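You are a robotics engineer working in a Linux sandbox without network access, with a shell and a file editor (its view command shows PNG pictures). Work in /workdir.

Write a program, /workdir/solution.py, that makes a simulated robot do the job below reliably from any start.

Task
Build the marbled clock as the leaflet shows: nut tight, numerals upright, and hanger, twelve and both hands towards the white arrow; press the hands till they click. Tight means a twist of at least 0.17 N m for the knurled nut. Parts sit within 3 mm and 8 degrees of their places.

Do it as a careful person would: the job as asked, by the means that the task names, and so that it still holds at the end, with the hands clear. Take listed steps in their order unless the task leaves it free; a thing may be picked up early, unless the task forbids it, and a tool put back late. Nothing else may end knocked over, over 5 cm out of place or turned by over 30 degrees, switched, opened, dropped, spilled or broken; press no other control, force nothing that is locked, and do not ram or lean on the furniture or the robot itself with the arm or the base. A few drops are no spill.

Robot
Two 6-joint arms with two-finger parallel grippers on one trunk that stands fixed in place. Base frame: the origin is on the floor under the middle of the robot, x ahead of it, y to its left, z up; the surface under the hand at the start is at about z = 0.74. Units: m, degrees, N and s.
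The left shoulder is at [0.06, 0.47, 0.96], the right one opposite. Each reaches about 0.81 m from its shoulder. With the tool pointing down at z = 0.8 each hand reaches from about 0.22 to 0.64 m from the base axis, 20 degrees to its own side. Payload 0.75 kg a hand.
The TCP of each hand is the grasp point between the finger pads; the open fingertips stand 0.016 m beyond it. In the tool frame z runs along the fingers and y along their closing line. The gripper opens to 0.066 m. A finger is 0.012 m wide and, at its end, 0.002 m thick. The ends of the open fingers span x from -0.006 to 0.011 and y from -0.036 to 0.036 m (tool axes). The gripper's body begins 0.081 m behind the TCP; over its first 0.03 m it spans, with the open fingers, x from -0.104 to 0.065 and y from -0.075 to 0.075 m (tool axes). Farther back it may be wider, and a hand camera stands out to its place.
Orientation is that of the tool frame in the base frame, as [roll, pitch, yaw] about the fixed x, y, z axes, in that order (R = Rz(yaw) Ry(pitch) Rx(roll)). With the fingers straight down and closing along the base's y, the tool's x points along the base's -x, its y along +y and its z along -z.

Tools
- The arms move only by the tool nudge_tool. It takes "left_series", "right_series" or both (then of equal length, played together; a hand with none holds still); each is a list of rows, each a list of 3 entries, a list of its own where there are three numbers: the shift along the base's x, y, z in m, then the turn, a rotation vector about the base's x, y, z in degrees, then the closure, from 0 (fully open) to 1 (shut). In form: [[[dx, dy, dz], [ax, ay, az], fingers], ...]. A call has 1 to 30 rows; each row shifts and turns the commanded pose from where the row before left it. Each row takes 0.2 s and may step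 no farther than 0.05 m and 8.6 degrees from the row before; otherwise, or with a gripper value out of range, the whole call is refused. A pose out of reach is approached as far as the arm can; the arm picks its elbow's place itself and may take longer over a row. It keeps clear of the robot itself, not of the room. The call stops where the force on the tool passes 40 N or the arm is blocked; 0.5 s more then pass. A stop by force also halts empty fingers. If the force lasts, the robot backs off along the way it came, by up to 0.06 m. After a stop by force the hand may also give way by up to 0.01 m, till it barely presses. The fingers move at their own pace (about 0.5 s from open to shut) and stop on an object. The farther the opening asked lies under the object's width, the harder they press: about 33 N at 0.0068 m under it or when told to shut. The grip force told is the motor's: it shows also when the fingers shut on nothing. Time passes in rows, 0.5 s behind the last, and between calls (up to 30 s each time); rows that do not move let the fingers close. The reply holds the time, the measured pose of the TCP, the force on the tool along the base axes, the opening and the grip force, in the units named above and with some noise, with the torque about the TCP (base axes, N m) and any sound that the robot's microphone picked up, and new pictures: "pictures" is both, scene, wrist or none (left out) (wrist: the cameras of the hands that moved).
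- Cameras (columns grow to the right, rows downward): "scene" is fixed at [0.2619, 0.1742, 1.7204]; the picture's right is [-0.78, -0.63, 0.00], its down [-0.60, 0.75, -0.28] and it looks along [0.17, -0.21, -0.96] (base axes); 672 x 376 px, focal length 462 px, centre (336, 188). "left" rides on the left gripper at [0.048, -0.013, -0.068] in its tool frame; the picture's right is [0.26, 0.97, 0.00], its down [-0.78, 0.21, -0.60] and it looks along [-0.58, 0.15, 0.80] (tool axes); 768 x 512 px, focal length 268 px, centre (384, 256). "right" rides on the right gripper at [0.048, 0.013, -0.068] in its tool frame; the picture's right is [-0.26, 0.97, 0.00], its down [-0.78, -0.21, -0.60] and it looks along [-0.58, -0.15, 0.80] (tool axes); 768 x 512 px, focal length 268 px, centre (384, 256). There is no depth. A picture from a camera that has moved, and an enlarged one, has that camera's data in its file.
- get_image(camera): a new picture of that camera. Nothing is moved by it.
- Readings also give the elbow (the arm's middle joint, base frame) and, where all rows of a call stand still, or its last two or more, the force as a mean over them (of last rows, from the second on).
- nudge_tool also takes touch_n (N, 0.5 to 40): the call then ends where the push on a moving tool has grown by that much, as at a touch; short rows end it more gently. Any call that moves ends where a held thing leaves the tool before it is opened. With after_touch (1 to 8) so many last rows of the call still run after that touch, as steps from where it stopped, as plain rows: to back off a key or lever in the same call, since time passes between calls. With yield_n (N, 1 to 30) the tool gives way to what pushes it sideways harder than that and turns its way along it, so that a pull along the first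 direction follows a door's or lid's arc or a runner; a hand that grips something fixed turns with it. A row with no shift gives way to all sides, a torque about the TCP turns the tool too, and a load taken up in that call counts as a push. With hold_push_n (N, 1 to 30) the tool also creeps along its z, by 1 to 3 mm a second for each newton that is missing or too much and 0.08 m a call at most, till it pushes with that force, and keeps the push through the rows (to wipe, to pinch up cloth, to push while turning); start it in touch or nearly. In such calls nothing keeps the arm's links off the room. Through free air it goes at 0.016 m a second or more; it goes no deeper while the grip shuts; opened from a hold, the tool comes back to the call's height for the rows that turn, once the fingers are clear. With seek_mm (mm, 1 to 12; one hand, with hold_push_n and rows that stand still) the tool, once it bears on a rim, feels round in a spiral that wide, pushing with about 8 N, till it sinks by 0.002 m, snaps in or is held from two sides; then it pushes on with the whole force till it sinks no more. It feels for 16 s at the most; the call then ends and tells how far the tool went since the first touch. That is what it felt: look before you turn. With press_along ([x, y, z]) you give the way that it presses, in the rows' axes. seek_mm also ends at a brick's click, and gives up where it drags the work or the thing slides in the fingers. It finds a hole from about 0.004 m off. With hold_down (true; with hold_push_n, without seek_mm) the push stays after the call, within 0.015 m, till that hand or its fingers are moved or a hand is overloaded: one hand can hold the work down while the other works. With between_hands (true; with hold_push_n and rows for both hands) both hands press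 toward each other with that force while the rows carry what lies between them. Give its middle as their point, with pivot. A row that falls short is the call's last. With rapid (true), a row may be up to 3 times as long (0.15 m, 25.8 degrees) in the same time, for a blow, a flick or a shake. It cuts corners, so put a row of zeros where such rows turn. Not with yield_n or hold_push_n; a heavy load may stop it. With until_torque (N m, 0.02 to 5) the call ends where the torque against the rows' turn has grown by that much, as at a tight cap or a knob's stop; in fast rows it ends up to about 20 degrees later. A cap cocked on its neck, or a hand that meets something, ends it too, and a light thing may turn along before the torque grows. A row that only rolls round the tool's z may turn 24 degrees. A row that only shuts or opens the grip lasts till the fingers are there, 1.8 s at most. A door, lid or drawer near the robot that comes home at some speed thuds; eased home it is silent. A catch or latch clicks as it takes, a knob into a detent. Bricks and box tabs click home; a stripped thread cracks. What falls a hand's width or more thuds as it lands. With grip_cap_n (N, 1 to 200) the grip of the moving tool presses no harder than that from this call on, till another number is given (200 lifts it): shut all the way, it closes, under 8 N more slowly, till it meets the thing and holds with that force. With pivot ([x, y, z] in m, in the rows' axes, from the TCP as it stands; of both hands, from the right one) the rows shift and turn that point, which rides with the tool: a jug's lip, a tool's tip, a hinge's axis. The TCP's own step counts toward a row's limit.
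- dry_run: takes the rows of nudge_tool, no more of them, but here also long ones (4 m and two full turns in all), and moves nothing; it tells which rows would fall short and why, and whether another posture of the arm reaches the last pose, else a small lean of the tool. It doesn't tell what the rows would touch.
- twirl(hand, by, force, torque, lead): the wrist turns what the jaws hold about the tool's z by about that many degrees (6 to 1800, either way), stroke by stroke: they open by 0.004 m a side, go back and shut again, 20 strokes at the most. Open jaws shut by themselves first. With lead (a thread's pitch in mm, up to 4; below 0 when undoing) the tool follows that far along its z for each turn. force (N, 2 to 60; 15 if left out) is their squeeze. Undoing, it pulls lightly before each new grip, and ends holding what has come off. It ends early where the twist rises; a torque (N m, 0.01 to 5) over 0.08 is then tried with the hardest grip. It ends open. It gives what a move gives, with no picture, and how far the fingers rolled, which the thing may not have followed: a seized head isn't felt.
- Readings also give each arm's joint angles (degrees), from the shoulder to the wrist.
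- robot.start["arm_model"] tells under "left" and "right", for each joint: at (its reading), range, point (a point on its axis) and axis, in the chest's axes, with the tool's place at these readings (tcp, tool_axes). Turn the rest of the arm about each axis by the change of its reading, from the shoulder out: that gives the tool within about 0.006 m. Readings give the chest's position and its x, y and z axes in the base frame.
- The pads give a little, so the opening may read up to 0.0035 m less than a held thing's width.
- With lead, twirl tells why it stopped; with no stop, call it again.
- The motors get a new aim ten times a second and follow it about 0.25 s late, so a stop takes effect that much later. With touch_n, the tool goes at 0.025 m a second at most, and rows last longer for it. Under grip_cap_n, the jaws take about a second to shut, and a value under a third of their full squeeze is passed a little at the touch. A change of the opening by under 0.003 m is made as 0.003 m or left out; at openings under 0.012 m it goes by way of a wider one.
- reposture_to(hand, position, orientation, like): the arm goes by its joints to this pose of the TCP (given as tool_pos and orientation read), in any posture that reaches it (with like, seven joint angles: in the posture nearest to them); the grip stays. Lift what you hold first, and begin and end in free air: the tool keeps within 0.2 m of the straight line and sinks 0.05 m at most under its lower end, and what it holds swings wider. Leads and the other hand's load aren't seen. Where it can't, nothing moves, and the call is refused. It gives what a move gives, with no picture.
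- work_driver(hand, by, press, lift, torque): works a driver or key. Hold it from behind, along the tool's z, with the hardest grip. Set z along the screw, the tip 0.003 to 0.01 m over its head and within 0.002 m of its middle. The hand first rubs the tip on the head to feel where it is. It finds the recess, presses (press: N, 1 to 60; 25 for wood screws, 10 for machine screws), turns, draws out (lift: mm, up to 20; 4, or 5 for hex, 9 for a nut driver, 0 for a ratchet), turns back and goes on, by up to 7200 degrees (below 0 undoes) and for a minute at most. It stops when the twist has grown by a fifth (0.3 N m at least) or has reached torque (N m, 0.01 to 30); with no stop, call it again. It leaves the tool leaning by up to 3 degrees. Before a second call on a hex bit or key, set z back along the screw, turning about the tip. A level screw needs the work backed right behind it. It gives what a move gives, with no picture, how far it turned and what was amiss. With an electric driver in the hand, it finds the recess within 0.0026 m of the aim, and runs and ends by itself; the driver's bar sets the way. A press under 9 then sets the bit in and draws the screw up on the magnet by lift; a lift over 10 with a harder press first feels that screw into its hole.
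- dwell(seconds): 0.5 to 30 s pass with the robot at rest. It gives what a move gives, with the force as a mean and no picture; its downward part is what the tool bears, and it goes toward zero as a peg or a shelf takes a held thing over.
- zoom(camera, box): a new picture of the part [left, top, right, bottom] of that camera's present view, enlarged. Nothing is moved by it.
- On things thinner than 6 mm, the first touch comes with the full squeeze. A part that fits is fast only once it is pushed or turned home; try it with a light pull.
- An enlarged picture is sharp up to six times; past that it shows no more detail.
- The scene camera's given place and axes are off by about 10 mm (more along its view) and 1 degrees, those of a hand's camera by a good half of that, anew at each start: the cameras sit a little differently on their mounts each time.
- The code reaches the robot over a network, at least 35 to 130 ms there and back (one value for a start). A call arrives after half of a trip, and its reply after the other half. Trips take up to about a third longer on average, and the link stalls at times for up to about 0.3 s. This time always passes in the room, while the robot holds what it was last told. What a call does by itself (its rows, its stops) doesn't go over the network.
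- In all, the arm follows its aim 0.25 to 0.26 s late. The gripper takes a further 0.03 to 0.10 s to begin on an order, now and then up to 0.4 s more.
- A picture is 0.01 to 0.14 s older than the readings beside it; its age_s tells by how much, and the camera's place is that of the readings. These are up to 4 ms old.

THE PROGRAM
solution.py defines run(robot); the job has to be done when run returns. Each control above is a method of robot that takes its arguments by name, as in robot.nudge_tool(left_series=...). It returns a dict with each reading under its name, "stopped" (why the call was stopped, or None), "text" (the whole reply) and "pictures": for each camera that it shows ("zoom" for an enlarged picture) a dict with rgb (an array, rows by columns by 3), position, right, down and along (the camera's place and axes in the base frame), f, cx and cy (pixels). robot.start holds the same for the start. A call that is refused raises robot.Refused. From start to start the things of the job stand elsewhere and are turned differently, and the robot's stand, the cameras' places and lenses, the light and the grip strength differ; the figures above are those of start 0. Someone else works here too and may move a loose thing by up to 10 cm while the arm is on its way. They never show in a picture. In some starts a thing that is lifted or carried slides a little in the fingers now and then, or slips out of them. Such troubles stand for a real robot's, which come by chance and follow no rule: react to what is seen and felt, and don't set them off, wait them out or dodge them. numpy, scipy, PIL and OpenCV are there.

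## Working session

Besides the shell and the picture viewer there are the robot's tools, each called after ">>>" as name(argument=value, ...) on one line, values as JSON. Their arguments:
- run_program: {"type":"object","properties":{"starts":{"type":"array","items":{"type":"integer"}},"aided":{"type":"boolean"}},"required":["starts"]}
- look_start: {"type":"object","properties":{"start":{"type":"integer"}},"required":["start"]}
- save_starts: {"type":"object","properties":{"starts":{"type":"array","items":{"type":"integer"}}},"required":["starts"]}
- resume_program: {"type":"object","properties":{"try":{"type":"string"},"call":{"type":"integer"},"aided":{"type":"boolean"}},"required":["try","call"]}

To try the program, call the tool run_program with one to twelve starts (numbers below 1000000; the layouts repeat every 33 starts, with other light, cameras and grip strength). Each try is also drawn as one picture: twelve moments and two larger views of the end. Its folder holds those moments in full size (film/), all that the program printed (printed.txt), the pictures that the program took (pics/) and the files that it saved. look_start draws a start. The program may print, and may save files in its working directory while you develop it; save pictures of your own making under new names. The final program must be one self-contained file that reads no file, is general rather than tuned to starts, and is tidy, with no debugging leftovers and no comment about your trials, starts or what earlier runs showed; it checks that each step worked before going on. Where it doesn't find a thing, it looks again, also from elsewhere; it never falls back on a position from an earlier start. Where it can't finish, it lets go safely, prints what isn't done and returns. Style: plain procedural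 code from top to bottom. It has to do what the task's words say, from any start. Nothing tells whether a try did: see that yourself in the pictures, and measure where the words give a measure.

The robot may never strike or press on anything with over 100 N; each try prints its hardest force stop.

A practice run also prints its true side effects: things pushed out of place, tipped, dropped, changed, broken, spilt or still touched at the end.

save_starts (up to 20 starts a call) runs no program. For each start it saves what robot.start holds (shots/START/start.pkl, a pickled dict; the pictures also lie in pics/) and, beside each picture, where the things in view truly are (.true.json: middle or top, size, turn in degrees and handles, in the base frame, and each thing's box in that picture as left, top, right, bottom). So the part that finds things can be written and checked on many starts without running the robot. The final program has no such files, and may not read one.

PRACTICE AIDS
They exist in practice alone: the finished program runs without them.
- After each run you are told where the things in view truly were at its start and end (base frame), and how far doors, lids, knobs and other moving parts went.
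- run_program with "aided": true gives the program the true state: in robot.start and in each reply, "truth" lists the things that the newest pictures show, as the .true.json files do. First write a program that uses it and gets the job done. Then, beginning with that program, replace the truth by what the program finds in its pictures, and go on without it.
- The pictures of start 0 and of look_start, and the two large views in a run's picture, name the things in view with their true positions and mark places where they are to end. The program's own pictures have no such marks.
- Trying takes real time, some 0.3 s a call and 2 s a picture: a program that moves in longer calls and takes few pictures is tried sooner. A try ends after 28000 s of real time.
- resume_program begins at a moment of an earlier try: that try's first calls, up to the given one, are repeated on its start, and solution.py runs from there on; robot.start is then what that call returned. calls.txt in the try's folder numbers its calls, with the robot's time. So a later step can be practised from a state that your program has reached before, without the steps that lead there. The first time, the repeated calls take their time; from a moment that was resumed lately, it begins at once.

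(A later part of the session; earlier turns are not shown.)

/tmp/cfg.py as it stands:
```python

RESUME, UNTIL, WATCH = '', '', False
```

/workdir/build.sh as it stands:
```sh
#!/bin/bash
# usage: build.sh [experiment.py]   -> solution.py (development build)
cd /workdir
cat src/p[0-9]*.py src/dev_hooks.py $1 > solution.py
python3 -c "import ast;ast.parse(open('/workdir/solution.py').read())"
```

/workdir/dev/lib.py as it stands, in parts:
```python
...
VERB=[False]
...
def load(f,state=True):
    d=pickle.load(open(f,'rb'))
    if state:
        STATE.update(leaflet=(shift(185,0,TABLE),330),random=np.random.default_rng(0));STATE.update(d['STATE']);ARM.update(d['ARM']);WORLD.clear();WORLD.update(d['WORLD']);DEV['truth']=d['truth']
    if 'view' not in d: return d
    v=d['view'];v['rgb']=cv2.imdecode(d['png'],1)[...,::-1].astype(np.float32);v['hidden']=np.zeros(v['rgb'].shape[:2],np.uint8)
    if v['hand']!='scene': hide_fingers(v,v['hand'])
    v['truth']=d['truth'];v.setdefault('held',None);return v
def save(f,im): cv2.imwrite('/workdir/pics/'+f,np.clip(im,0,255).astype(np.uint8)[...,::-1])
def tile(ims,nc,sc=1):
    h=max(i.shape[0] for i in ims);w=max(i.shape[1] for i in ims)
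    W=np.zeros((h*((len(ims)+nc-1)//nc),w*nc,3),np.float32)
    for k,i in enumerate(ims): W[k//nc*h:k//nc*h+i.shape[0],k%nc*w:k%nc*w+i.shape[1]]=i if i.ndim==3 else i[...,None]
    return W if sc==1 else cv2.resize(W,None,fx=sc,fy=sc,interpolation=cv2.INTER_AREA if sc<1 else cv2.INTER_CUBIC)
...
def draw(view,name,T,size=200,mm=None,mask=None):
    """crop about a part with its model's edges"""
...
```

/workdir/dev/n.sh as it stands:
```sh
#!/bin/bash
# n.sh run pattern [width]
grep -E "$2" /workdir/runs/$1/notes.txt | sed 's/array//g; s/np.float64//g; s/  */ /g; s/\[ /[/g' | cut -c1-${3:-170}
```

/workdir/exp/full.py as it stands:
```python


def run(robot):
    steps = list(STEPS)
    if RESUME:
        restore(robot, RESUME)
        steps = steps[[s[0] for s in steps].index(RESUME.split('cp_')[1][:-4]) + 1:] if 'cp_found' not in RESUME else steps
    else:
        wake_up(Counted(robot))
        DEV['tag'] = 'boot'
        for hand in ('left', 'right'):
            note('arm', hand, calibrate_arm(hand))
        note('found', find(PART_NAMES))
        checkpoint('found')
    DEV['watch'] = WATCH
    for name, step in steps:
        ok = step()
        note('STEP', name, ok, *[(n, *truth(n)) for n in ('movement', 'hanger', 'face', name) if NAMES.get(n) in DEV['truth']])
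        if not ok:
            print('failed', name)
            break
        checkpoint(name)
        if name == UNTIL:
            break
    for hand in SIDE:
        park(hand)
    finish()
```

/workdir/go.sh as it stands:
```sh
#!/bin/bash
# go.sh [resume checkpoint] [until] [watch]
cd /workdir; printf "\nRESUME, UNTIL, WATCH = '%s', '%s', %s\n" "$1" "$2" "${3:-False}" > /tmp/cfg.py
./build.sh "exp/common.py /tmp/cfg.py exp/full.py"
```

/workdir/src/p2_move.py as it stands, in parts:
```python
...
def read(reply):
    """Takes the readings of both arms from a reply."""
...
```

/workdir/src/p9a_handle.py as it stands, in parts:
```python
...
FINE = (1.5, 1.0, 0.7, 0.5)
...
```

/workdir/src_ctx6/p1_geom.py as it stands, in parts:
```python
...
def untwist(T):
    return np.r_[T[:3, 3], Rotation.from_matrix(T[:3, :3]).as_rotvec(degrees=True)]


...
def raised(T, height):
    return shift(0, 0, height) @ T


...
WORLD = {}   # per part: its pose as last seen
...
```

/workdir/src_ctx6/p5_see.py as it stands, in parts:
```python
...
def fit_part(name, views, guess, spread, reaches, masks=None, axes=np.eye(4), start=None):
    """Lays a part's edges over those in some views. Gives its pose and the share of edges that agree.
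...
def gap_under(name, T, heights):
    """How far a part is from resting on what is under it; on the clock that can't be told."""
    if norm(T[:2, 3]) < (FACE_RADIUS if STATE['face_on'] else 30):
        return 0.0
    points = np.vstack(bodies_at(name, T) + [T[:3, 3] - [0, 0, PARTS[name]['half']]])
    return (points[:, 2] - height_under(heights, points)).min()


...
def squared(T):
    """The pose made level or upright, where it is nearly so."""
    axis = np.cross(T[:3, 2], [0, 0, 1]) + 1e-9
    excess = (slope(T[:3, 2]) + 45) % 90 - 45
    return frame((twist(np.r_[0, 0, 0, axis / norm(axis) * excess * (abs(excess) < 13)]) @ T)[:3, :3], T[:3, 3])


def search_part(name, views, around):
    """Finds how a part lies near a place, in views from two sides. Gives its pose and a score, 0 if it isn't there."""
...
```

```bash
cd /workdir && dev/n.sh 038_start21 'plan|again|picked|held |targets|lower|check |try|search|STEP|REPLY' 200 | tail -22; echo; dev/n.sh 038_start4 'plan|again|picked|held |targets|lower|check |try|search|STEP|REPLY' 200 | sed -n '/STEP nine/,$p' | head -20
```

```text
 211.7 plan hanger right total inf rest inf lean -4.99 G [11.45 0. -13.57] [0. -1. -0.]
 211.7 plan hanger right total inf rest inf lean -55.0 G [14. -0.05 12.84] [-0.01 -1. 0. ]
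 216.5 search hanger [96.02 -113.47 753.03] tilt 0.05 outline 1.0 share 0.51 gap 2.44 0.47 1.01
 216.5 plan hanger right total inf rest inf lean -4.95 G [11.45 0. -13.57] [0. -1. -0.]
 216.5 plan hanger right total inf rest inf lean -55.0 G [13.99 -0.05 12.85] [-0.01 -1. 0. ]
 221.4 search hanger [96.41 -113.5 753.03] tilt 0.04 outline 1.0 share 0.58 gap 1.17 0.57 1.08
 221.4 plan hanger right total inf rest inf lean -4.97 G [11.45 0. -13.57] [0. -1. -0.]
 221.4 plan hanger right total inf rest inf lean -55.0 G [14. -0.05 12.84] [-0.01 -1. -0. ]
 226.3 search hanger [96.38 -113.71 753.03] tilt 0.04 outline 1.0 share 0.62 gap 0.76 0.63 1.12
 226.3 plan hanger right total inf rest inf lean -4.96 G [11.45 0. -13.57] [0. -1. -0.]
 226.3 plan hanger right total inf rest inf lean -55.0 G [13.99 -0.04 12.84] [-0.01 -1. -0. ]
 231.1 search hanger [95.94 -113.7 753.04] tilt 0.05 outline 0.99 share 0.54 gap 2.15 0.49 1.04
 231.1 plan hanger right total inf rest inf lean -4.95 G [11.45 0. -13.57] [0. -1. -0.]
 231.1 plan hanger right total inf rest inf lean -55.0 G [13.99 -0.07 12.85] [-0.01 -1. -0. ]
 235.9 search hanger [96.12 -113.43 753.04] tilt 0.05 outline 1.0 share 0.54 gap 1.78 0.49 1.04
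 235.9 plan hanger right total inf rest inf lean -4.95 G [11.45 0. -13.57] [0. -1. -0.]
 235.9 plan hanger right total inf rest inf lean -55.0 G [13.99 -0.03 12.85] [-0. -1. -0.]
 240.8 search hanger [96.29 -113.12 753.02] tilt 0.03 outline 0.97 share 0.48 gap 3.09 0.41 0.96
 240.8 plan hanger right total inf rest inf lean -4.97 G [11.45 0. -13.57] [0. -1. -0.]
 240.8 plan hanger right total inf rest inf lean -55.0 G [14. 0.02 12.84] [0. -1. 0.]
 245.7 search hanger [96.16 -114.16 753.03] tilt 0.04 outline 1.0 share 0.62 gap 0.74 0.63 1.12
 245.7 STEP hanger False ('movement', ([0., 0., 780.]), 0.0, 0) ('hanger', ([96., -114., 753.]), 0.0, 0) ('face', ([0., 205., 786.]), 25.0, 0) ('hanger', ([96., -114., 753.]), 0.0, 0)

1132.1 STEP nine True ('movement', ([0., 0., 780.]), -1.0, 0) ('hanger', ([0.05, -0.78, 770. ]), -5.0, 0) ('face', ([0., -1., 778.]), -4.0, 0) ('nine', ([5., 61., 783.]), -3.0, 0)
1132.1 plan hour right total inf rest inf lean -5.0 G [4.45 0. -13.27] [0. -1. -0.]
1132.1 plan hour right total inf rest inf lean -55.0 G [-5.87 3.82 12.84] [0.55 0.84 0. ]
1138.5 search hour [170.03 -129.88 744.02] tilt 0.03 outline 0.68 share 0.85 gap -0.51 0.85 1.2
1138.5 plan hour right total inf rest inf lean -4.97 G [4.45 0. -13.27] [0. -1. -0.]
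1138.5 plan hour right total inf rest inf lean -55.0 G [-5.87 3.83 12.84] [0.55 0.84 0. ]
1144.3 search hour [170.05 -129.98 744. ] tilt 0.0 outline 0.68 share 0.73 gap -0.42 0.74 1.07
1144.3 plan hour right total inf rest inf lean -5.0 G [4.45 0. -13.27] [0. -1. -0.]
1144.3 plan hour right total inf rest inf lean -55.0 G [-5.86 3.83 12.84] [0.55 0.84 -0. ]
1150.0 search hour [169.92 -131.28 744.01] tilt 0.01 outline 0.67 share 0.68 gap -2.73 0.7 1.0
1150.0 plan hour right total inf rest inf lean -4.99 G [4.45 0. -13.27] [0. -1. -0.]
1150.0 plan hour right total inf rest inf lean -55.0 G [-5.87 3.82 12.84] [0.55 0.84 0. ]
1155.5 search hour [170.11 -129.91 744.02] tilt 0.03 outline 0.71 share 0.83 gap -0.47 0.84 1.19
1155.5 plan hour right total inf rest inf lean -4.97 G [4.45 0. -13.27] [0. -1. -0.]
1155.5 plan hour right total inf rest inf lean -55.0 G [-5.87 3.83 12.84] [0.55 0.84 0. ]
1161.3 search hour [170.08 -129.89 744.01] tilt 0.02 outline 0.71 share 0.84 gap -0.33 0.84 1.19
1161.3 plan hour right total inf rest inf lean -4.98 G [4.45 0. -13.27] [0. -1. -0.]
1161.3 plan hour right total inf rest inf lean -55.0 G [-5.87 3.83 12.84] [0.55 0.84 0. ]
1167.3 search hour [170.03 -129.59 744.03] tilt 0.04 outline 0.69 share 0.85 gap 0.28 0.85 1.19
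1167.3 plan hour right total inf rest inf lean -4.96 G [4.45 0. -13.27] [0. -1. -0.]
```

```bash
cd /workdir && dev/n.sh 038_start21 'plan|again|picked|held |targets|lower|check |search|STEP|REPLY' 200 | sed -n '/plan hanger/,$p' | head -8; echo; dev/n.sh 038_start8 'plan|again|picked|held |targets|lower|check |try|search|STEP|REPLY' 170 | sed -n '/STEP hour/,$p' | tail -n +2 | head -24; echo; for s in 8 10; do dev/n.sh 038_start$s 'plan|picked|held |targets|STEP|REPLY| face \[' 150 | sed -n '/STEP washer/,/STEP face/p' | tail -n +2 | head -22; echo; done
```

```text
 178.3 plan hanger left total 8.03 rest 0.69 lean 41.33 G [-3.25 0. 9.87] [-0. -1. 0.]
 183.6 again hanger [1.43 -1.44 -4.01 -0.97 -0.29 0.82] 1.0 0.84
 192.7 picked hanger miss [1.24 0.06 -0.75] opening 0.0 q [53.24 69.51 37.5 -43.44 59.08 -107.63]
 202.0 search hanger [96.42 -114.15 754.5 ] tilt 6.44 outline 0.85 share 0.57 gap 0.47 0.46 1.0
 202.0 plan hanger right total inf rest inf lean -5.25 G [11.45 0. -13.57] [0. -1. -0.]
 202.0 plan hanger right total inf rest inf lean -55.0 G [14.07 1.36 12.73] [-0.01 -0.99 0.11]
 206.9 search hanger [96.19 -113.92 753.05] tilt 0.06 outline 1.0 share 0.57 gap 1.18 0.5 1.07
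 206.9 plan hanger right total inf rest inf lean -4.94 G [11.45 0. -13.57] [0. -1. -0.]

1094.5 plan minute left total 9.07 rest 7.03 lean 25.04 G [-2.99 -7.23 13.33] [0.92 -0.38 0. ]
1110.7 again minute [-0.34 -0.53 0.22 -0.54 -0.55 -0.78] 0.95 0.99
1119.8 picked minute miss [-0.6 0.91 0.07] opening 0.0 q [42.57 65.4 39.29 -4.8 52.58 -155.08]
1129.5 search minute [167.55 -134.65 749.52] tilt 80.39 outline 0.68 share 0.57 gap -0.88 0.46 0.91
1129.5 plan minute right total inf rest inf lean 6.46 G [4.45 0. -11.77] [0. -1. -0.]
1129.5 plan minute left total 37.88 rest 35.35 lean 30.0 G [-9.43 -16.75 -1.64] [0.52 -0.21 -0.83]
1143.2 again minute [0.07 0.45 -0.89 -7.51 0.02 0.06] 0.57 0.9
1150.5 picked minute miss [-0.83 -0.13 -2.09] opening 0.0 q [35.75 69.14 33.12 21.26 55.89 157.6 ]
1161.0 search minute [177.19 -148.4 749.1 ] tilt 90.02 outline 0.58 share 0.51 gap 0.37 0.56 0.79
1161.0 plan minute right total inf rest inf lean 7.95 G [4.45 0. -11.77] [0. -1. -0.]
1161.0 plan minute left total 79.53 rest 74.62 lean -35.0 G [-6.48 -21.49 -0.28] [-0.08 0.01 1. ]
1170.0 again minute [-0.4 -0.21 -0.38 0.16 -0.24 -0.33] 0.28 0.69
1175.7 picked minute miss [0.07 0.22 0.22] opening 9.9 q [38.72 65. 44.02 14.59 37.44 -16.05]
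1178.7 targets minute direct inf staged 69.36 False
1201.4 search minute [-118.55 -76.13 764.59] tilt 89.95 outline 0.82 share 0.61 gap 4.09 0.53 0.94
1201.4 plan minute right total inf rest inf lean 5.36 G [4.45 0. -11.77] [0. -1. -0.]
1201.4 plan minute left total 66.3 rest 66.0 lean 20.0 G [5.87 -12.86 -0.01] [0. 0. 1.]
1207.7 again minute [-0.46 1.31 0.76 1.99 -0.53 -0.11] 0.91 0.83
1215.3 picked minute miss [1.51 -1.24 0.45] opening 10.3 q [64.02 46.51 75.63 -6.68 76. -24.42]
1218.5 targets minute direct inf staged 66.0 False
1233.7 search minute [-117.49 -75.47 760.5 ] tilt 89.94 outline 0.91 share 0.73 gap 1.46 0.66 1.18
1233.7 plan minute right total inf rest inf lean 6.21 G [4.45 0. -11.77] [0. -1. -0.]
1233.7 plan minute left total 66.39 rest 66.28 lean 20.0 G [-8.32 -11.41 -0.58] [0.08 -0.01 -1. ]
1248.8 again minute [-0.5 -0.61 -0.21 -3.84 -0.42 1.18] 0.99 0.9

 316.6 plan six left total 6.11 rest 6.08 lean 25.0 G [-2.67 -7.35 11.83] [0.94 -0.34 0. ]
 343.2 picked six miss [-0.22 0.26 -0.51] opening 19.3 q [31.43 38.31 93.88 26.2 26.62 141.15]
 346.3 held six [0. 0.03 0.98 -0.66 -0.03 1.54] outline 1.0 share 0.73 match 0.96 opening 19.6
 346.3 targets six direct 0.04 staged 6.09 True
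 351.0 held six [-0.06 -0.03 -1.31 0.05 -0.09 -1.51] outline 1.0 share 0.58 match 0.97 opening 19.6
 363.9 plan three left total 6.11 rest 6.08 lean 25.0 G [7.7 -1.36 11.83] [0.17 0.98 0. ]
 377.1 picked three miss [-0.71 1.3 -0.75] opening 19.3 q [41.63 27.23 117.13 54.12 26.98 87.97]
 380.2 held three [0.8 0.09 -0.12 -0.38 -0.95 -0.57] outline 0.98 share 0.77 match 0.98 opening 19.3
 380.2 targets three direct 2.08 staged 6.1 True
 385.0 held three [0.01 -0.25 1.36 0.08 -0.14 -0.03] outline 0.95 share 0.67 match 0.97 opening 19.3
 397.8 plan nine left total 6.11 rest 6.08 lean 25.0 G [0. 7.82 11.83] [-1. 0. 0.]
 411.6 picked nine miss [0.21 -0.23 -1.21] opening 19.6 q [20.72 30.79 109.43 43.04 45.37 65.76]
 414.6 held nine [0.03 -0.06 1. 1.63 0.34 -0.67] outline 1.0 share 0.8 match 0.98 opening 19.6
 414.6 targets nine direct 0.05 staged 6.11 True
 424.4 held nine [0. -0. 0.14 -0.31 0.3 0.44] outline 1.0 share 0.85 match 0.98 opening 19.6
 437.8 plan face left total 1.3 rest 0.58 lean 35.64 G [-7.45 -74.07 10.23] [-0. -1. -0.07]
 443.6 face [-0.22 205.37 790.41 0.28 -0.16 24.99] 43 22 112
 452.7 picked face miss [1.73 -1.26 -1.06] opening 12.9 q [40.18 25.27 118.32 -52.73 41.64 -68.23]
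 455.8 face [-1.51 206.28 821.93 2.03 -0.34 25.55] 23 3 50
 455.8 targets face direct 0.33 staged inf True
 459.4 face [-3.65 0.05 824.24 0.83 0.33 1.46] 26 5 51
 478.7 face [-0.19 0.09 781.57 1.08 -0.41 1.43] 99 21 176

 557.1 plan three right total 8.28 rest 6.08 lean 25.0 G [-3.91 6.77 11.83] [-0.87 -0.5 0. ]
 574.8 picked three miss [-1.4 -1.58 -3.1 ] opening 19.5 q [56.7 54.06 61.59 -24.59 46.31 -119.09]
 577.8 held three [-0.4 0.69 -0.07 0.87 0.7 -1.66] outline 0.98 share 0.88 match 0.95 opening 19.5
 577.8 targets three direct 0.63 staged 6.1 True
 591.6 held three [-0. 0.04 -0.16 0.27 0.18 0.22] outline 1.0 share 0.84 match 0.98 opening 19.5
 604.2 plan nut right total 6.11 rest 6.08 lean 24.99 G [-7.35 -2.67 11.83] [0.34 -0.94 0. ]
 626.4 picked nut miss [0.52 0.03 0.09] opening 22.5 q [49.76 49.93 72. -24.4 38.61 -122.75]
 629.4 held nut [-0.13 0.04 -0.07 0.26 -0.23 -0.51] outline 1.0 share 0.98 match 1.0 opening 22.5
 629.4 targets nut direct 0.03 staged 6.08 True
 645.0 held nut [-0. -0.03 0.12 0.04 0.01 -0.21] outline 0.6 share 0.98 match 1.0 opening 22.5
 659.9 plan minute right total 8.11 rest 8.08 lean 24.94 G [7.23 -2.99 10.83] [0.38 0.92 0. ]
 673.8 picked minute miss [0.54 0.17 -1.12] opening 15.5 q [43.01 44.02 84.19 28.36 59.01 67.41]
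 676.8 held minute [-0.18 -0.12 -0.33 -0.91 0.12 0.16] outline 0.97 share 0.81 match 1.0 opening 15.5
 676.8 targets minute direct inf staged 8.1 True
 685.6 held minute [-0.02 0.09 0.13 -0.12 0.5 -0.2 ] outline 0.92 share 0.93 match 1.0 opening 15.5
 698.2 plan face left total 1.9 rest 0.58 lean 34.84 G [-7.45 74.07 10.23] [-0. -1. 0.07]
 709.4 face [0.53 204.84 790.46 -0.07 0.19 25.15] 48 29 105
 719.3 picked face miss [-1.51 -0.41 1.93] opening 12.8 q [52.63 20.72 129.15 -70.1 36.96 -44.73]
 722.3 face [-0.16 204.24 826.37 -4.1 -2.54 21.85] 53 21 93
 722.3 targets face direct 0.2 staged inf True
 726.2 face [-2.57 3.6 815.84 0.75 0.23 1.77] 50 21 86
 750.1 face [1.1 -0.98 781.78 0.32 0. 2.01] 84 35 166
```

```bash
cd /workdir && python3 - <<'EOF'
import glob,re
for d in sorted(glob.glob('runs/038_*')):
    out=[]
    for l in open(d+'/notes.txt'):
        if ' STEP ' in l:
            w=l.split()
            if w[2] not in ('hanger','washer','face','nut','tight','nine','minute'): continue
            y=re.findall(r"\('(movement|hanger|face)', array\([^)]*\), ([-\d.]+)", l.replace('np.float64(',''))
            out.append(w[2][:3]+':'+'/'.join('%d'%float(v) for n,v in y[:3]))
    print(d[9:], ' '.join(out))
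EOF
```

```text
start0 han:0/1/25 was:0/2/25 fac:0/2/2 nut:0/2/1 tig:-1/-3/-3 nin:-1/-3/-3 min:0/-2/-2
start10 han:0/2/25 was:0/3/25 fac:0/3/2 nut:0/3/2 tig:-1/4/1 nin:0/5/1 min:0/6/2
start21 han:0/0/25
start24 han:0/2/25 was:0/2/25 fac:0/2/1 nut:0/2/1 tig:-1/2/4 nin:0/3/6 min:0/3/6
start27 han:0/1/25 was:0/0/25 fac:0/-6/-1 nut:0/-7/-1 tig:-1/-9/-4 nin:-1/-9/-4 min:0/-8/-3
start3 han:0/1/25 was:0/1/25 fac:0/1/1 nut:0/1/1 tig:-1/-4/-6 nin:0/-4/-6 min:0/-3/-5
start4 han:0/1/25 was:0/0/25 fac:0/0/2 nut:0/0/2 tig:-1/-5/-4 nin:-1/-5/-4
start8 han:0/2/25 was:0/2/25 fac:0/2/1 nut:-1/1/0 tig:-1/-3/-5 nin:0/-3/-4 min:-1/-3/-4
```

```bash
cd /workdir && grep CHECKPOINT runs/038_start3/notes.txt | grep -E ' nut' ; grep CHECKPOINT runs/038_start24/notes.txt | grep -E ' nut'; for s in 3 24; do dev/n.sh 038_start$s 'swing' ; dev/n.sh 038_start$s 'stroke' 400 | tail -3; done; ./go.sh /workdir/runs/038_start3/cp_nut.pkl tight True
```

```text
 452.9 CHECKPOINT nut call 309
 398.2 CHECKPOINT nut call 272
 452.9 swing 3.57 left -150.0 10 -15
 721.2 stroke 1950 twists [0.1 0.09 0.05 0.07 0.06 0.06 0.07 0.01 0.15 0.12] rise 0.05 tips [-1.42 -2.36 786.08] opening 23.5
 737.2 stroke 2100 twists [0.1 0.09 0.09 0.13 0.28 0.33] rise 0.27 tips [1.03 -2.13 785.86] opening 22.2
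 747.0 stroke 2180 twists [0.39] rise 0.32 tips [2.34 -0.35 786.06] opening 23.5
 398.2 swing 5.78 left -180.0 6 -35
 748.8 stroke 2070 twists [0.11 0.06 0.1 0.03 0.09 0.27] rise 0.2 tips [-0.38 -2.42 787.33] opening 22.2
 758.9 stroke 2160 twists [0.45] rise 0.35 tips [3.21 -1.3 790.8 ] opening 22.0
 767.6 stroke 2175 twists [0.09 0.09 0.33 0.53] rise 0.45 tips [3.95 -1.49 787.35] opening 22.6
```

>>> resume_program(try="038_start3", call=309, aided=true)

```text
start 3: the program ran to its end; ended at 762 s after 278 calls; force stops 0; side effects: none; picture: runs/039_start3/film.png
truly, at the start (base frame, m): clock hanger middle [0.555, -0.085, 0.761], turned -90.0 degrees; rubber washer middle [0.555, -0.15, 0.761], turned 90.0 degrees; marbled clock face middle [0.45, 0.255, 0.786], turned -65.0 degrees; numeral twelve peg middle [0.563, 0.052, 0.76], turned 19.0 degrees; numeral three peg middle [0.564, 0.126, 0.76], turned 31.0 degrees; numeral six peg middle [0.594, -0.026, 0.76], turned -48.0 degrees; numeral nine peg middle [0.502, -0.158, 0.76], turned 88.0 degrees; knurled nut middle [0.363, 0.023, 0.756], turned 11.0 degrees; hour hand middle [0.305, -0.003, 0.756], turned 176.0 degrees; minute hand middle [0.308, 0.08, 0.757], turned -129.0 degrees; clock movement middle [0.45, 0.05, 0.78], turned -90.0 degrees; thin pin middle [0.336, 0.435, 0.774], turned 90.0 degrees; green lesson board middle [0.45, 0.05, 0.761], turned -90.0 degrees; thick pin middle [0.374, 0.435, 0.774], turned 90.0 degrees; thick pin middle [0.415, 0.436, 0.774], turned 90.0 degrees; folded paint shirt middle [0.43, -0.385, 0.771], turned -89.0 degrees
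truly, at the end (base frame, m): marbled clock face middle [0.451, 0.05, 0.778], turned -92.0 degrees; numeral twelve peg middle [0.563, 0.052, 0.76], turned 19.0 degrees; numeral three peg middle [0.564, 0.126, 0.76], turned 31.0 degrees; knurled nut middle [0.45, 0.05, 0.786], turned 156.0 degrees; hour hand middle [0.305, -0.003, 0.756], turned 176.0 degrees; minute hand middle [0.309, 0.079, 0.757], turned -129.0 degrees; thin pin middle [0.416, 0.475, 0.774], turned 90.0 degrees; thin pin middle [0.455, 0.476, 0.774], turned 90.0 degrees; thin pin middle [0.336, 0.435, 0.774], turned 90.0 degrees; thick pin middle [0.335, 0.474, 0.774], turned 90.0 degrees; thick pin middle [0.374, 0.435, 0.774], turned 90.0 degrees; thick pin middle [0.415, 0.436, 0.774], turned 90.0 degrees; guide peg middle [0.374, 0.475, 0.765], turned 90.0 degrees; pin block middle [0.395, 0.455, 0.753], turned -90.0 degrees; folded paint shirt middle [0.43, -0.385, 0.771], turned -89.0 degrees; clamp knob middle [0.535, 0.455, 0.749], turned 90.0 degrees
```

```bash
cd /workdir; r=$(ls runs | tail -1); echo $r; grep -E 'truth|stroke' runs/$r/notes.txt | sed 's/array//g; s/np.float64//g; s/  */ /g; s/twists.*rise/rise/' | paste - - | awk '{$1="";print}' | cut -c1-230
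```

```text
039_start3
 stroke 0 rise -0.14 tips [ -1.39 -1.43 790.91] opening 23.5 476.9 truth (([ 0., 0., 792.]), 98.0) (([ 1., -1., 778.]), 0.0) (([ 0., 0., 780.]), -1.0) (([ 0., -1., 770.]), 0.0)
 stroke 150 rise 0.05 tips [ -0.77 -2.55 791.8 ] opening 22.2 496.4 truth (([ 1., -1., 792.]), -52.0) (([ 1., -1., 778.]), 0.0) (([ 1., -1., 780.]), 0.0) (([ 0., -1., 770.]), 0.0)
 stroke 300 rise -0.0 tips [ -1.87 -3.44 792. ] opening 22.0 516.6 truth (([ 0., 0., 791.]), 172.0) (([ 1., -1., 778.]), 0.0) (([ 0., 0., 780.]), -1.0) (([ 0., -1., 770.]), 0.0)
 stroke 450 rise -0.06 tips [ -0.63 -1.9 790.67] opening 23.5 537.2 truth (([ 0., 0., 791.]), 24.0) (([ 1., 0., 778.]), 0.0) (([ 0., 0., 780.]), 0.0) (([ 0., 0., 770.]), 0.0)
 stroke 600 rise 0.08 tips [ -1.02 -1. 790.57] opening 23.8 555.8 truth (([ 0., 0., 790.]), -126.0) (([ 1., 0., 778.]), -1.0) (([ 0., 0., 780.]), -1.0) (([ 0., 0., 770.]), -1.0)
 stroke 750 rise -0.01 tips [ -2.11 -1.4 789.29] opening 22.2 576.2 truth (([ 0., 0., 790.]), 83.0) (([ 0., 0., 778.]), 0.0) (([ 0., 0., 780.]), 0.0) (([ -1., 0., 770.]), -1.0)
 stroke 900 rise 0.01 tips [ -1.13 -1.18 789.29] opening 23.5 596.9 truth (([ 0., 0., 789.]), -65.0) (([ 0., 0., 778.]), -1.0) (([ 0., 0., 780.]), -1.0) (([ 1., -1., 770.]), -1.0)
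 stroke 1050 rise 0.01 tips [ -0.9 -1.4 788.57] opening 23.8 616.4 truth (([ 0., 0., 789.]), 145.0) (([ 1., 0., 778.]), -2.0) (([ 0., 0., 780.]), -1.0) (([ 1., -1., 770.]), -2.0)
 stroke 1200 rise 0.02 tips [ -1.04 -2.65 788.42] opening 22.2 634.3 truth (([ 0., -1., 789.]), -6.0) (([ 1., -1., 778.]), -2.0) (([ 0., -1., 780.]), 0.0) (([ 1., -2., 770.]), -2.0)
 stroke 1350 rise 0.03 tips [ -0.93 -2.8 787.85] opening 22.2 652.3 truth (([ 1., -1., 788.]), -143.0) (([ 1., -1., 778.]), -2.0) (([ 1., -1., 780.]), 0.0) (([ 1., -2., 770.]), -2.0)
 stroke 1500 rise -0.01 tips [ -1.37 -0.88 787.39] opening 23.5 671.4 truth (([ 0., 0., 788.]), 68.0) (([ 0., 0., 778.]), -2.0) (([ 0., 0., 780.]), 0.0) (([ 0., -1., 770.]), -2.0)
 stroke 1650 rise -0.03 tips [ -0.47 -2.8 787.42] opening 23.5 689.1 truth (([ 1., -1., 787.]), -84.0) (([ 1., -1., 778.]), -2.0) (([ 1., -1., 780.]), 0.0) (([ 1., -2., 770.]), -2.0)
 stroke 1800 rise 0.03 tips [ -0.63 -2.36 787.72] opening 22.2 709.7 truth (([ 1., -1., 787.]), 127.0) (([ 1., -1., 778.]), -1.0) (([ 1., -1., 780.]), 0.0) (([ 1., -1., 770.]), -1.0)
 stroke 1950 rise -0.02 tips [ -1.41 -3.49 786.9 ] opening 22.0 727.8 truth (([ 1., 0., 787.]), -8.0) (([ 1., 0., 778.]), 0.0) (([ 1., 0., 780.]), 0.0) (([ 1., 0., 770.]), -1.0)
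 stroke 2100 rise 0.25 tips [ -0.17 -3.02 786.71] opening 22.0 743.1 truth (([ 0., 0., 786.]), -111.0) (([ 1., 0., 778.]), -2.0) (([ 0., 0., 780.]), -1.0) (([ 1., -1., 770.]), -2.0)
 stroke 2220 rise 0.36 tips [ 1.87 -0.28 787.1 ] opening 23.8 749.8 truth (([ 0., 0., 786.]), -114.0) (([ 1., 0., 778.]), -2.0) (([ 0., 0., 780.]), -1.0) (([ 1., -1., 770.]), -2.0)
```

```bash
cd /workdir && dev/n.sh 038_start21 'calib|pic|again|picked|plan|search hanger' 150 | awk '$1>100 && $1<203' | grep -B7 -A9 'again hanger' | cut -c1-140; dev/n.sh 038_start21 'search hanger' | head -2;  echo; dev/n.sh 038_start8 'calib|pic|again|picked|plan|search minute' 150 | grep -B5 -A2 'again minute' | head -9;  dev/n.sh 038_start8 'search minute' | head -2; cat dev/show.py | head -30
```

```text
 178.3 pic 50 left inspect_hour
 178.3 calib left 151 0.95 [0.27 -0.3 -0.14 -0.11 0.05 0.02] 1.14 0.42 False
 178.3 pic 51 left inspect_hour
 178.3 plan hanger left total 8.03 rest 0.69 lean 41.33 G [-3.25 0. 9.87] [-0. -1. 0.]
 183.6 pic 52 left pick_hanger
 183.6 calib left 73 0.97 [-0.34 -0.06 -0.06 -0.07 0.04 0.06] 0.71 0.44 False
 183.6 pic 53 left pick_hanger
 183.6 again hanger [1.43 -1.44 -4.01 -0.97 -0.29 0.82] 1.0 0.84
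 192.7 picked hanger miss [1.24 0.06 -0.75] opening 0.0 q [53.24 69.51 37.5 -43.44 59.08 -107.63]
 199.5 pic 54 left inspect_hanger
 199.5 calib left 135 0.96 [-0.25 -0.55 -0.55 0.15 -0.03 -0.05] 4.41 0.42 False
 199.5 pic 55 left inspect_hanger
 202.0 pic 56 left inspect_hanger
 202.0 calib left 148 0.85 [0.37 -0. 0.08 -0.01 0.06 0.02] 0.91 0.42 False
 202.0 pic 57 left inspect_hanger
 202.0 search hanger [96.42 -114.15 754.5 ] tilt 6.44 outline 0.85 share 0.57 gap 0.47 0.46 1.0
 202.0 plan hanger right total inf rest inf lean -5.25 G [11.45 0. -13.57] [0. -1. -0.]
 127.1 search hanger [90.11 -134.2 767.15] tilt 8.63 outline 0.88 share 0.45 gap 6.15 0.27 0.77
 202.0 search hanger [96.42 -114.15 754.5 ] tilt 6.44 outline 0.85 share 0.57 gap 0.47 0.46 1.0

1094.5 pic 166 left check_hour
1094.5 plan minute left total 9.07 rest 7.03 lean 25.04 G [-2.99 -7.23 13.33] [0.92 -0.38 0. ]
1110.7 pic 167 left pick_minute
1110.7 calib left 29 0.97 [0.53 0.14 0.1 0.02 -0.01 -0. ] 0.35 0.54 False
1110.7 pic 168 left pick_minute
1110.7 again minute [-0.34 -0.53 0.22 -0.54 -0.55 -0.78] 0.95 0.99
1119.8 picked minute miss [-0.6 0.91 0.07] opening 0.0 q [42.57 65.4 39.29 -4.8 52.58 -155.08]
1127.1 pic 169 left inspect_minute
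--
 171.2 search minute [160.58 -130.2 757.51] tilt 0.04 outline 0.98 share 0.64 gap -1.69 0.58 1.12
1129.5 search minute [167.55 -134.65 749.52] tilt 80.39 outline 0.68 share 0.57 gap -0.88 0.46 0.91
exec(open('/workdir/dev/lib.py').read())
# show.py rundir ncols scale ids...
d=sys.argv[1];ids=[]
for a in sys.argv[4:]:
    p=[int(x) for x in a.split(':')];ids+=p if len(p)==1 else list(range(p[0],p[1]+1,p[2] if len(p)>2 else 1))
sc=float(sys.argv[3])
save('a.png',tile([label(cv2.resize(load(f'{d}/v{i:03d}.pkl')['rgb'],None,fx=sc,fy=sc,interpolation=cv2.INTER_AREA),i) for i in ids if os.path.exists(f'{d}/v{i:03d}.pkl')],int(sys.argv[2])))
```

```bash
cd /workdir && cat dev/lib.py; sed -n '/^def fit_part/,/^def read_numeral/p' src/p5_see.py; n=$(grep -B4 'search hanger' runs/038_start21/notes.txt | grep -o 'pic [0-9]*' | head -2 | tail -1 | cut -d' ' -f2); python3 dev/show.py runs/038_start21 2 0.6 $((n-2)) $n 52 53
```

```text
import glob, os, sys, json
exec(''.join(open(f).read() for f in sorted(glob.glob('/workdir/src/p[0-9]*.py'))+['/workdir/src/dev_hooks.py']))
VERB=[False]
def note(*a):
    if VERB[0]: print(*[round(float(x), 2) if isinstance(x, (float, np.floating)) else x for x in a])
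def load(f,state=True):
    d=pickle.load(open(f,'rb'))
    if state:
        STATE.update(leaflet=(shift(185,0,TABLE),330),random=np.random.default_rng(0));STATE.update(d['STATE']);ARM.update(d['ARM']);WORLD.clear();WORLD.update(d['WORLD']);DEV['truth']=d['truth']
    if 'view' not in d: return d
    v=d['view'];v['rgb']=cv2.imdecode(d['png'],1)[...,::-1].astype(np.float32);v['hidden']=np.zeros(v['rgb'].shape[:2],np.uint8)
    if v['hand']!='scene': hide_fingers(v,v['hand'])
    v['truth']=d['truth'];v.setdefault('held',None);return v
def save(f,im): cv2.imwrite('/workdir/pics/'+f,np.clip(im,0,255).astype(np.uint8)[...,::-1])
def tile(ims,nc,sc=1):
    h=max(i.shape[0] for i in ims);w=max(i.shape[1] for i in ims)
    W=np.zeros((h*((len(ims)+nc-1)//nc),w*nc,3),np.float32)
    for k,i in enumerate(ims): W[k//nc*h:k//nc*h+i.shape[0],k%nc*w:k%nc*w+i.shape[1]]=i if i.ndim==3 else i[...,None]
    return W if sc==1 else cv2.resize(W,None,fx=sc,fy=sc,interpolation=cv2.INTER_AREA if sc<1 else cv2.INTER_CUBIC)
def dots(im,uv,col=(255,0,255),r=1.0,k=1):
    for u,v in np.reshape(uv,(-1,2)):
        if abs(u)<3000 and abs(v)<3000: cv2.circle(im,(int(((u+.5)*k-.5)*16),int(((v+.5)*k-.5)*16)),int(r*16),col,-1,cv2.LINE_AA,4)
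    return im
def label(im,t,col=(255,255,0)):
    im=np.ascontiguousarray(np.clip(im,0,255).astype(np.uint8));cv2.putText(im,str(t),(3,14),0,0.45,(0,0,0),3,cv2.LINE_AA);cv2.putText(im,str(t),(3,14),0,0.45,col,1,cv2.LINE_AA);return im
def flat(view,T,x0,x1,y0,y1,k=8,grid=5):
    """resample the plane z=0 of frame T; x to the right, y up"""
    xs=x0+(np.arange((x1-x0)*k)+.5)/k;ys=y1-(np.arange((y1-y0)*k)+.5)/k
    X=np.stack(np.broadcast_arrays(xs[None,:],ys[:,None],0.),-1)
    im=np.ascontiguousarray(np.clip(sample(view['rgb'],project(view,apply(T,X))),0,255).astype(np.uint8))
    if grid:
        o=im.copy()
        for x in range(int(np.ceil(x0/grid))*grid,x1,grid):
            cv2.line(o,(int((x-x0)*k),0),(int((x-x0)*k),9999),(0,255,255),1)
            if x%(2*grid)==0: cv2.putText(im,str(x),(int((x-x0)*k)+1,10),0,.35,(255,255,0),1);cv2.putText(o,str(x),(int((x-x0)*k)+1,10),0,.35,(255,255,0),1)
        for y in range(int(np.ceil(y0/grid))*grid,y1,grid):
            cv2.line(o,(0,int((y1-y)*k)),(9999,int((y1-y)*k)),(0,255,255),1)
            if y%(2*grid)==0: cv2.putText(im,str(y),(0,int((y1-y)*k)-1),0,.35,(255,255,0),1);cv2.putText(o,str(y),(0,int((y1-y)*k)-1),0,.35,(255,255,0),1)
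        im=cv2.addWeighted(im,.65,o,.35,0)
    return im

def draw(view,name,T,size=200,mm=None,mask=None):
    """crop about a part with its model's edges"""
    k=pixels_per_mm(view,T[:3,3]);mm=mm or (70 if PARTS[name]['kind'] in('plate','pointer') else 42)
    c=project(view,apply(T,np.vstack(PARTS[name]['bodies']).max(0)/2+np.vstack(PARTS[name]['bodies']).min(0)/2));z=size/(mm*k)
    M=np.array([[z,0,size/2-z*c[0]],[0,z,size/2-z*c[1]]])
    src=view['rgb'] if mask is None else view['rgb']*(.4+.6*mask[...,None])
    im=np.ascontiguousarray(cv2.warpAffine(blur(src,max(.01,.4/z)),M,(size,size)).astype(np.uint8))
    cam=inverse(T)@view['camera'];P=np.vstack([outline(view,PARTS[name]['bodies'],cam,1.5*k)[0],face_rims(name,cam[:3,3])[::2,:3]])
    dots(im,project(view,P,cam)*z+M[:,2],(255,0,255),.7)
    dots(im,project(view,np.array([[6,0,PARTS[name]['half']]]),cam)*z+M[:,2],(0,0,255),2)
    return im
def fit_part(name, views, guess, spread, reaches, masks=None, axes=np.eye(4), start=None):
    """Lays a part's edges over those in some views. Gives its pose and the share of edges that agree.

    The spread tells how far the guess may be off along and about the axes.
    """
    prior = np.diag(1 / np.asarray(spread, float) ** 2)
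    about = frame(axes[:3, :3], guess[:3, 3])
    rest = inverse(about) @ guess
    v = np.zeros(6) if start is None else untwist(inverse(about) @ start @ inverse(rest))
    scales = [pixels_per_mm(view, guess[:3, 3]) for view in views]
    if min(scales) < 0:
        return guess, 0.0
    for reach in reaches:
        matches = [part_edges(view, name, about @ twist(v) @ rest, reach, mask)
                   for view, mask in zip(views, masks or [None] * len(views))]

        def misfit(v):
            T = about @ twist(v) @ rest
            return np.concatenate([((project(view, apply(T, points)) - edges) * normals).sum(1)[found] / scale
                                   for view, scale, (points, edges, normals, found) in zip(views, scales, matches)])

        v, _ = solve_pose(misfit, v, prior, reach / 3, 2)
    count = sum(len(match[0]) for match in matches)
    return about @ twist(v) @ rest, (abs(misfit(v)) < reaches[-1] / 2).sum() / max(count, 30 * len(views))


def gap_under(name, T, heights):
    """How far a part is from resting on what is under it; on the clock that can't be told."""
    if norm(T[:2, 3]) < (FACE_RADIUS if STATE['face_on'] else 30):
        return 0.0
    points = np.vstack(bodies_at(name, T) + [T[:3, 3] - [0, 0, PARTS[name]['half']]])
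    return (points[:, 2] - height_under(heights, points)).min()


def attitudes(name):
    """Ways in which a part might lie, each with all its turns about the vertical that must be told apart."""
    kind, yaws = PARTS[name]['kind'], turn(2, np.arange(0, 360, 4.0))
    if kind == 'plate':
        return [yaws]
    if kind == 'pointer':
        return [yaws @ turn(1, 8 * abs(np.sin(np.radians(roll)))) @ turn(0, roll) for roll in range(0, 360, 45)]
    return [turn(2, [yaw]) @ turn(1, tilt) for tilt, step in ((0, 360), (22, 60), (43, 30), (66, 30), (88, 24))
            for yaw in range(0, 360, step)]


def stem_evidence(views, T):
    """From -1 to 1: whether a peg's stem shows where this pose puts it in sight."""
    votes = []
    for view in views:
        eye = apply(inverse(T), view['camera'][:3, 3])
        colours = sample(view['rgb'], project(view, apply(T, rectangle(-2, 2, -2, 2, -10)))[None])
        votes.append((2 * hue_mask(colours, 'wood').mean() - 1) * (eye[2] < 0.3 * norm(eye)))
    return np.mean(votes)


def squared(T):
    """The pose made level or upright, where it is nearly so."""
    axis = np.cross(T[:3, 2], [0, 0, 1]) + 1e-9
    excess = (slope(T[:3, 2]) + 45) % 90 - 45
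    return frame((twist(np.r_[0, 0, 0, axis / norm(axis) * excess * (abs(excess) < 13)]) @ T)[:3, :3], T[:3, 3])


def search_part(name, views, around):
    """Finds how a part lies near a place, in views from two sides. Gives its pose and a score, 0 if it isn't there."""
    part, heights = PARTS[name], height_map(set(WORLD) - {'face'})
    masks = [colour_mask(view, name) for view in views]
    coarse, fine = ([blur(mask, sigma * pixels_per_mm(view, around)) for view, mask in zip(views, masks)]
                    for sigma in (0.5 * part['radius'], 1.0))

    def cover(images, points):
        return sum(sample(image, project(view, points)) for view, image in zip(views, images))

    steps = np.arange(-26, 27, 1.0)
    grid = around * [1, 1, 0] + vector(steps[:, None, None], steps[:, None], np.arange(742, 805, 1.0))
    core = grid.reshape(-1, 3)[cover(coarse, grid).argmax()]
    places = shift(*(core + 3 * np.array(list(itertools.product((0, -1, 1), repeat=3)))).T)
    skin = part['skin']
    rough = []
    for turns in attitudes(name):
        guesses = (places[:, None] @ turns @ shift(*-part['core'])).reshape(-1, 4, 4)
        guess = guesses[cover(fine, apply(guesses, skin)).mean(-1).argmax()]
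        rough.append(fit_part(name, views, guess, [6, 6, 6, 2, 2, 4], (4, 2.5, 1.5), masks))
    tries = []
    for T, outline_share in rough[:1] + sorted(rough[1:], key=lambda fit: -fit[1])[:7]:
        for T in [T, T @ turn(0, 180)] if part['kind'] == 'peg' else [T]:
            T, share = fit_part(name, views, T, [2, 2, 2, 6, 6, 6], (1.5, 1.0, 0.7, 0.5))
            stem = stem_evidence(views, T) if part['kind'] == 'peg' else 0
            afloat = max(abs(gap_under(name, T, heights)) - 2, 0)
            tries.append((share + 0.5 * outline_share + 0.2 * stem - 0.03 * afloat, share, outline_share, T))
    score, share, outline_share, T = max(tries, key=lambda entry: entry[0])
    square, square_share = fit_part(name, views, squared(T), [2, 2, 2, 0.1, 0.1, 6], (1.5, 1.0, 0.7, 0.5))
    if square_share > share - 0.1:
        T = square
    gap = gap_under(name, T, heights)
    T = raised(T, -gap * (abs(gap) < 4))
    note('search', name, T[:3, 3], 'tilt', slope(T[:3, 2]), 'outline', outline_share, 'share', share, 'gap', gap, square_share, score)  #DEV
    return T, score * (score > 0.75 and share > 0.4 and outline_share > 0.5)


# The pegs' numerals in cells of 0.5 mm; the middle of the head lies under the ninth row.
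NUMERALS = dict(zip(PEGS, zip(*(row.split() for row in """
......++.........+++++.... .....++++..... .....++++..... .....+++......
....####+.......#######+.. ...########... ....######+... ...+######+...
..+######......#########+. ..##########.. ...########+.. ..#########...
.+#######.....####+.+####. .+###...+###.. ..####..+###.. ..###+..####..
.###+####.....###+...+###. .+##+....###+. ..###....++... .+###....###..
.++..####.....+++....+###. .........###.. .+##+......... .###+....###+.
.....####............####. ........+###.. .###+..++..... .###+....+###.
.....####...........+###+. .....++####... .###+#####+... .####....####.
.....####..........+####.. .....####+.... .##########+.. .+###+..+####.
.....####.........+####... .....######... .####+..+###.. ..###########.
.....####........+####.... ........+###.. .###+....###+. ...######+###.
.....####.......#####..... .........+##+. .###+....+##+. ....++++.+##+.
.....####......+###+...... ..++.....+###. .+##+....+##+. .........###+.
.....####.....+###+....... .###+....####. .+###....###+. ..+++....###..
.....####.....####+++++++. .+###+..+###+. ..###+..+###.. ..###+..###+..
.###########+.###########+ ..##########.. ..+########+.. ..#########...
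.###########+.###########+ ...+#######... ...+######+... ...#######....
.+++++++++++..+++++++++++. .....++++..... ......+++..... .....+++......
.......................... .............. .............. ..............
.......................... .............. .............. ..............
.......................... .............. +++++++++++++. +++++++++++++.
.......................... .............. ############## ##############
.......................... .............. ############## ##############
""".strip().splitlines()))))


def read_numeral(name, views, T):
```

View /workdir/pics/a.png

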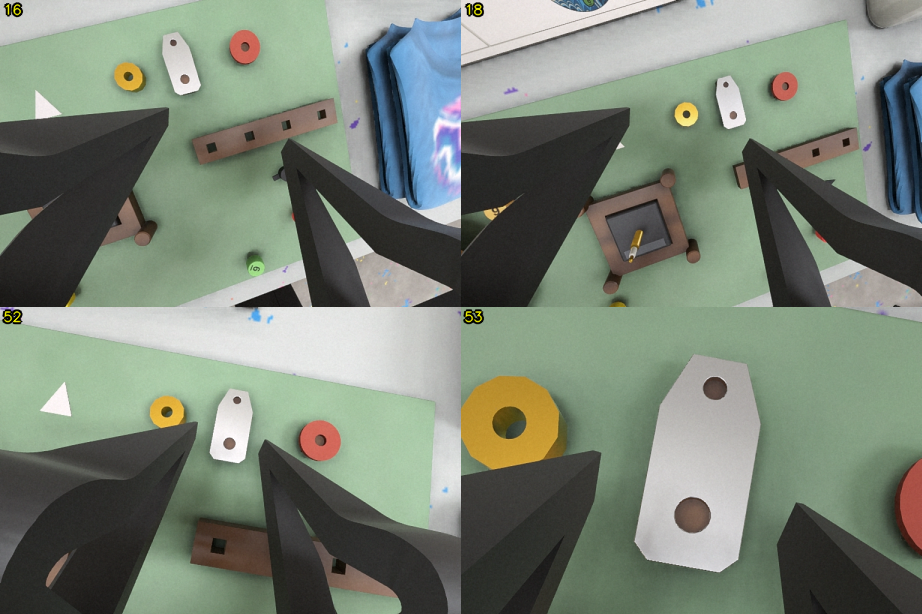

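```bash
cd /workdir && cat dev/layouts.py | head -30; python3 - <<'EOF'
import json,glob,numpy as np
ns={};exec(open('/workdir/dev/layouts.py').read(),ns)
for s in range(33):
    L,c=ns['layout'](s)[:2]
    out=[]
    for n,t in (L.items() if isinstance(L,dict) else [(t['name'],t) for t in L]):
        if not any(k in n for k in ('peg','hand','knurled')) or 'guide' in n or 'handle' in n: continue
        p=np.array(t['centre'])*1000-[*c,0]
        if t.get('tilt',0)>5 or p[0]>150 or p[0]<-150 or abs(p[1])>290 or p[2]<752:
            out.append('%s(%d,%d,%d) y%d t%d'%(n.split()[1] if 'numeral' in n else n.split()[0],*p,(t['yaw']+270)%360-180,t.get('tilt',0)))
    if out: print(s,tuple(int(v) for v in c),'; '.join(out))
EOF
```

```text
import json
def layout(s):
    T={t['name']:t for c in ('scene','left','right') for t in json.load(open(f'/workdir/shots/{s%33}/pics/000_{c}.true.json'))['things']}
    for n,o in (('clock movement',(0,0)),('green lesson board',(0,0)),('clock hanger',(.105,-.135)),('rubber washer',(.105,-.2)),('marbled clock face',(0,.205))):
        if n in T: return T,[round((T[n]['centre'][i]-o[i])*1000) for i in (0,1)]
0 (450, -50) three(156,-30,760) y-47 t0
1 (450, 200) nine(-153,-219,760) y140 t0; knurled(172,-123,752) y22 t90
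2 (450, 50) minute(180,-214,745) y82 t180
4 (400, 100) three(173,-292,748) y163 t0; nine(154,-33,760) y16 t0; hour(175,-141,744) y-67 t0
5 (450, 50) three(221,-260,748) y-76 t180; nine(47,-147,760) y30 t42
6 (450, 50) hour(167,69,747) y-1 t90
7 (450, 0) minute(176,-210,746) y-2 t90
8 (400, 150) minute(160,-151,757) y-91 t0
9 (450, 50) three(199,19,748) y-93 t180; knurled(166,-82,752) y57 t50
10 (400, 0) six(157,-283,760) y34 t0
11 (400, 0) three(60,-278,762) y177 t90
12 (450, 0) twelve(157,-205,760) y-76 t0
13 (400, 50) twelve(208,-271,748) y-60 t180
14 (450, 50) knurled(176,-150,744) y-19 t0
16 (400, 100) nine(169,-186,748) y-24 t42
17 (450, 50) six(174,-107,748) y-59 t0; knurled(156,-54,756) y175 t0
18 (450, 50) three(-151,16,760) y21 t0
20 (450, -50) twelve(-159,-81,760) y-91 t0; six(-189,-137,751) y-112 t90; hour(188,-97,744) y-110 t180
22 (400, 50) hour(175,26,747) y-19 t90
24 (500, 0) six(156,-80,760) y-107 t0
25 (450, 50) three(-159,8,760) y153 t0; nine(174,-303,748) y165 t42
26 (400, 100) nine(194,-153,748) y131 t180
28 (450, 50) six(-156,-223,760) y25 t0; knurled(159,-194,756) y171 t0
29 (400, 0) twelve(192,-266,748) y-86 t180; three(209,-63,748) y-21 t180
31 (400, 0) twelve(152,-187,760) y63 t0; six(151,-41,760) y136 t0; knurled(172,-122,752) y-8 t90
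```

```bash
cd /workdir && python3 - <<'EOF'
def sub(path, old, new, count=1):
    s = open(path).read()
    assert s.count(old) >= 1, (path, old)
    open(path, 'w').write(s.replace(old, new, count))
sub('src/p5_see.py', '''    square, square_share = fit_part(name, views, squared(T), [2, 2, 2, 0.1, 0.1, 6], (1.5, 1.0, 0.7, 0.5))
    if square_share > share - 0.1:
        T = square
''', '''    resting = raised(squared(T), -np.clip(gap_under(name, squared(T), heights), -9, 9))
    square, square_share = max((fit_part(name, views, guess, [2, 2, 2, 0.1, 0.1, 6], (2.5,) + FINE)
                                for guess in (squared(T), resting)), key=lambda fit: fit[1])
    if square_share > share - 0.1:
        score, share, T = score + max(0, square_share - share), max(share, square_share), square
''')
EOF
cat > dev/t_one.py <<'EOF'
exec(open('/workdir/dev/lib.py').read())
# t_one.py run name id1 id2 x y z
VERB[0]=True
vs=[load('/workdir/runs/%s/v%03d.pkl'%(sys.argv[1],int(i))) for i in sys.argv[3:5]]
WORLD.pop(sys.argv[2],None)
T,s=search_part(sys.argv[2],vs,np.array([float(v) for v in sys.argv[5:8]]))
print(untwist(T))
save('a.png',tile([draw(v,sys.argv[2],T,400) for v in vs],2))
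EOF
grep -B6 'search hanger' runs/038_start21/notes.txt | grep -E 'pic' | head -4; python3 dev/t_one.py 038_start21 hanger 21 23 105 -135 757
```

```text
 125.1 pic 16 left inspect_hanger
 125.1 pic 17 left inspect_hanger
 127.1 pic 18 left inspect_hanger
 127.1 pic 19 left inspect_hanger
search hanger [  95.76 -147.09  743.84] tilt 0.0 outline 0.04 share 0.08 gap -9.16 0.08 -0.12
[  95.76 -147.09  743.84    0.      0.    126.7 ]
```

```bash
cd /workdir && python3 dev/t_one.py 038_start21 hanger 17 19 105 -135 757
```

```text
search hanger [  89.97 -134.21  765.09] tilt 0.03 outline 0.89 share 0.45 gap 4.09 0.44 0.77
[  89.97 -134.21  765.09    0.01    0.03    0.06]
```

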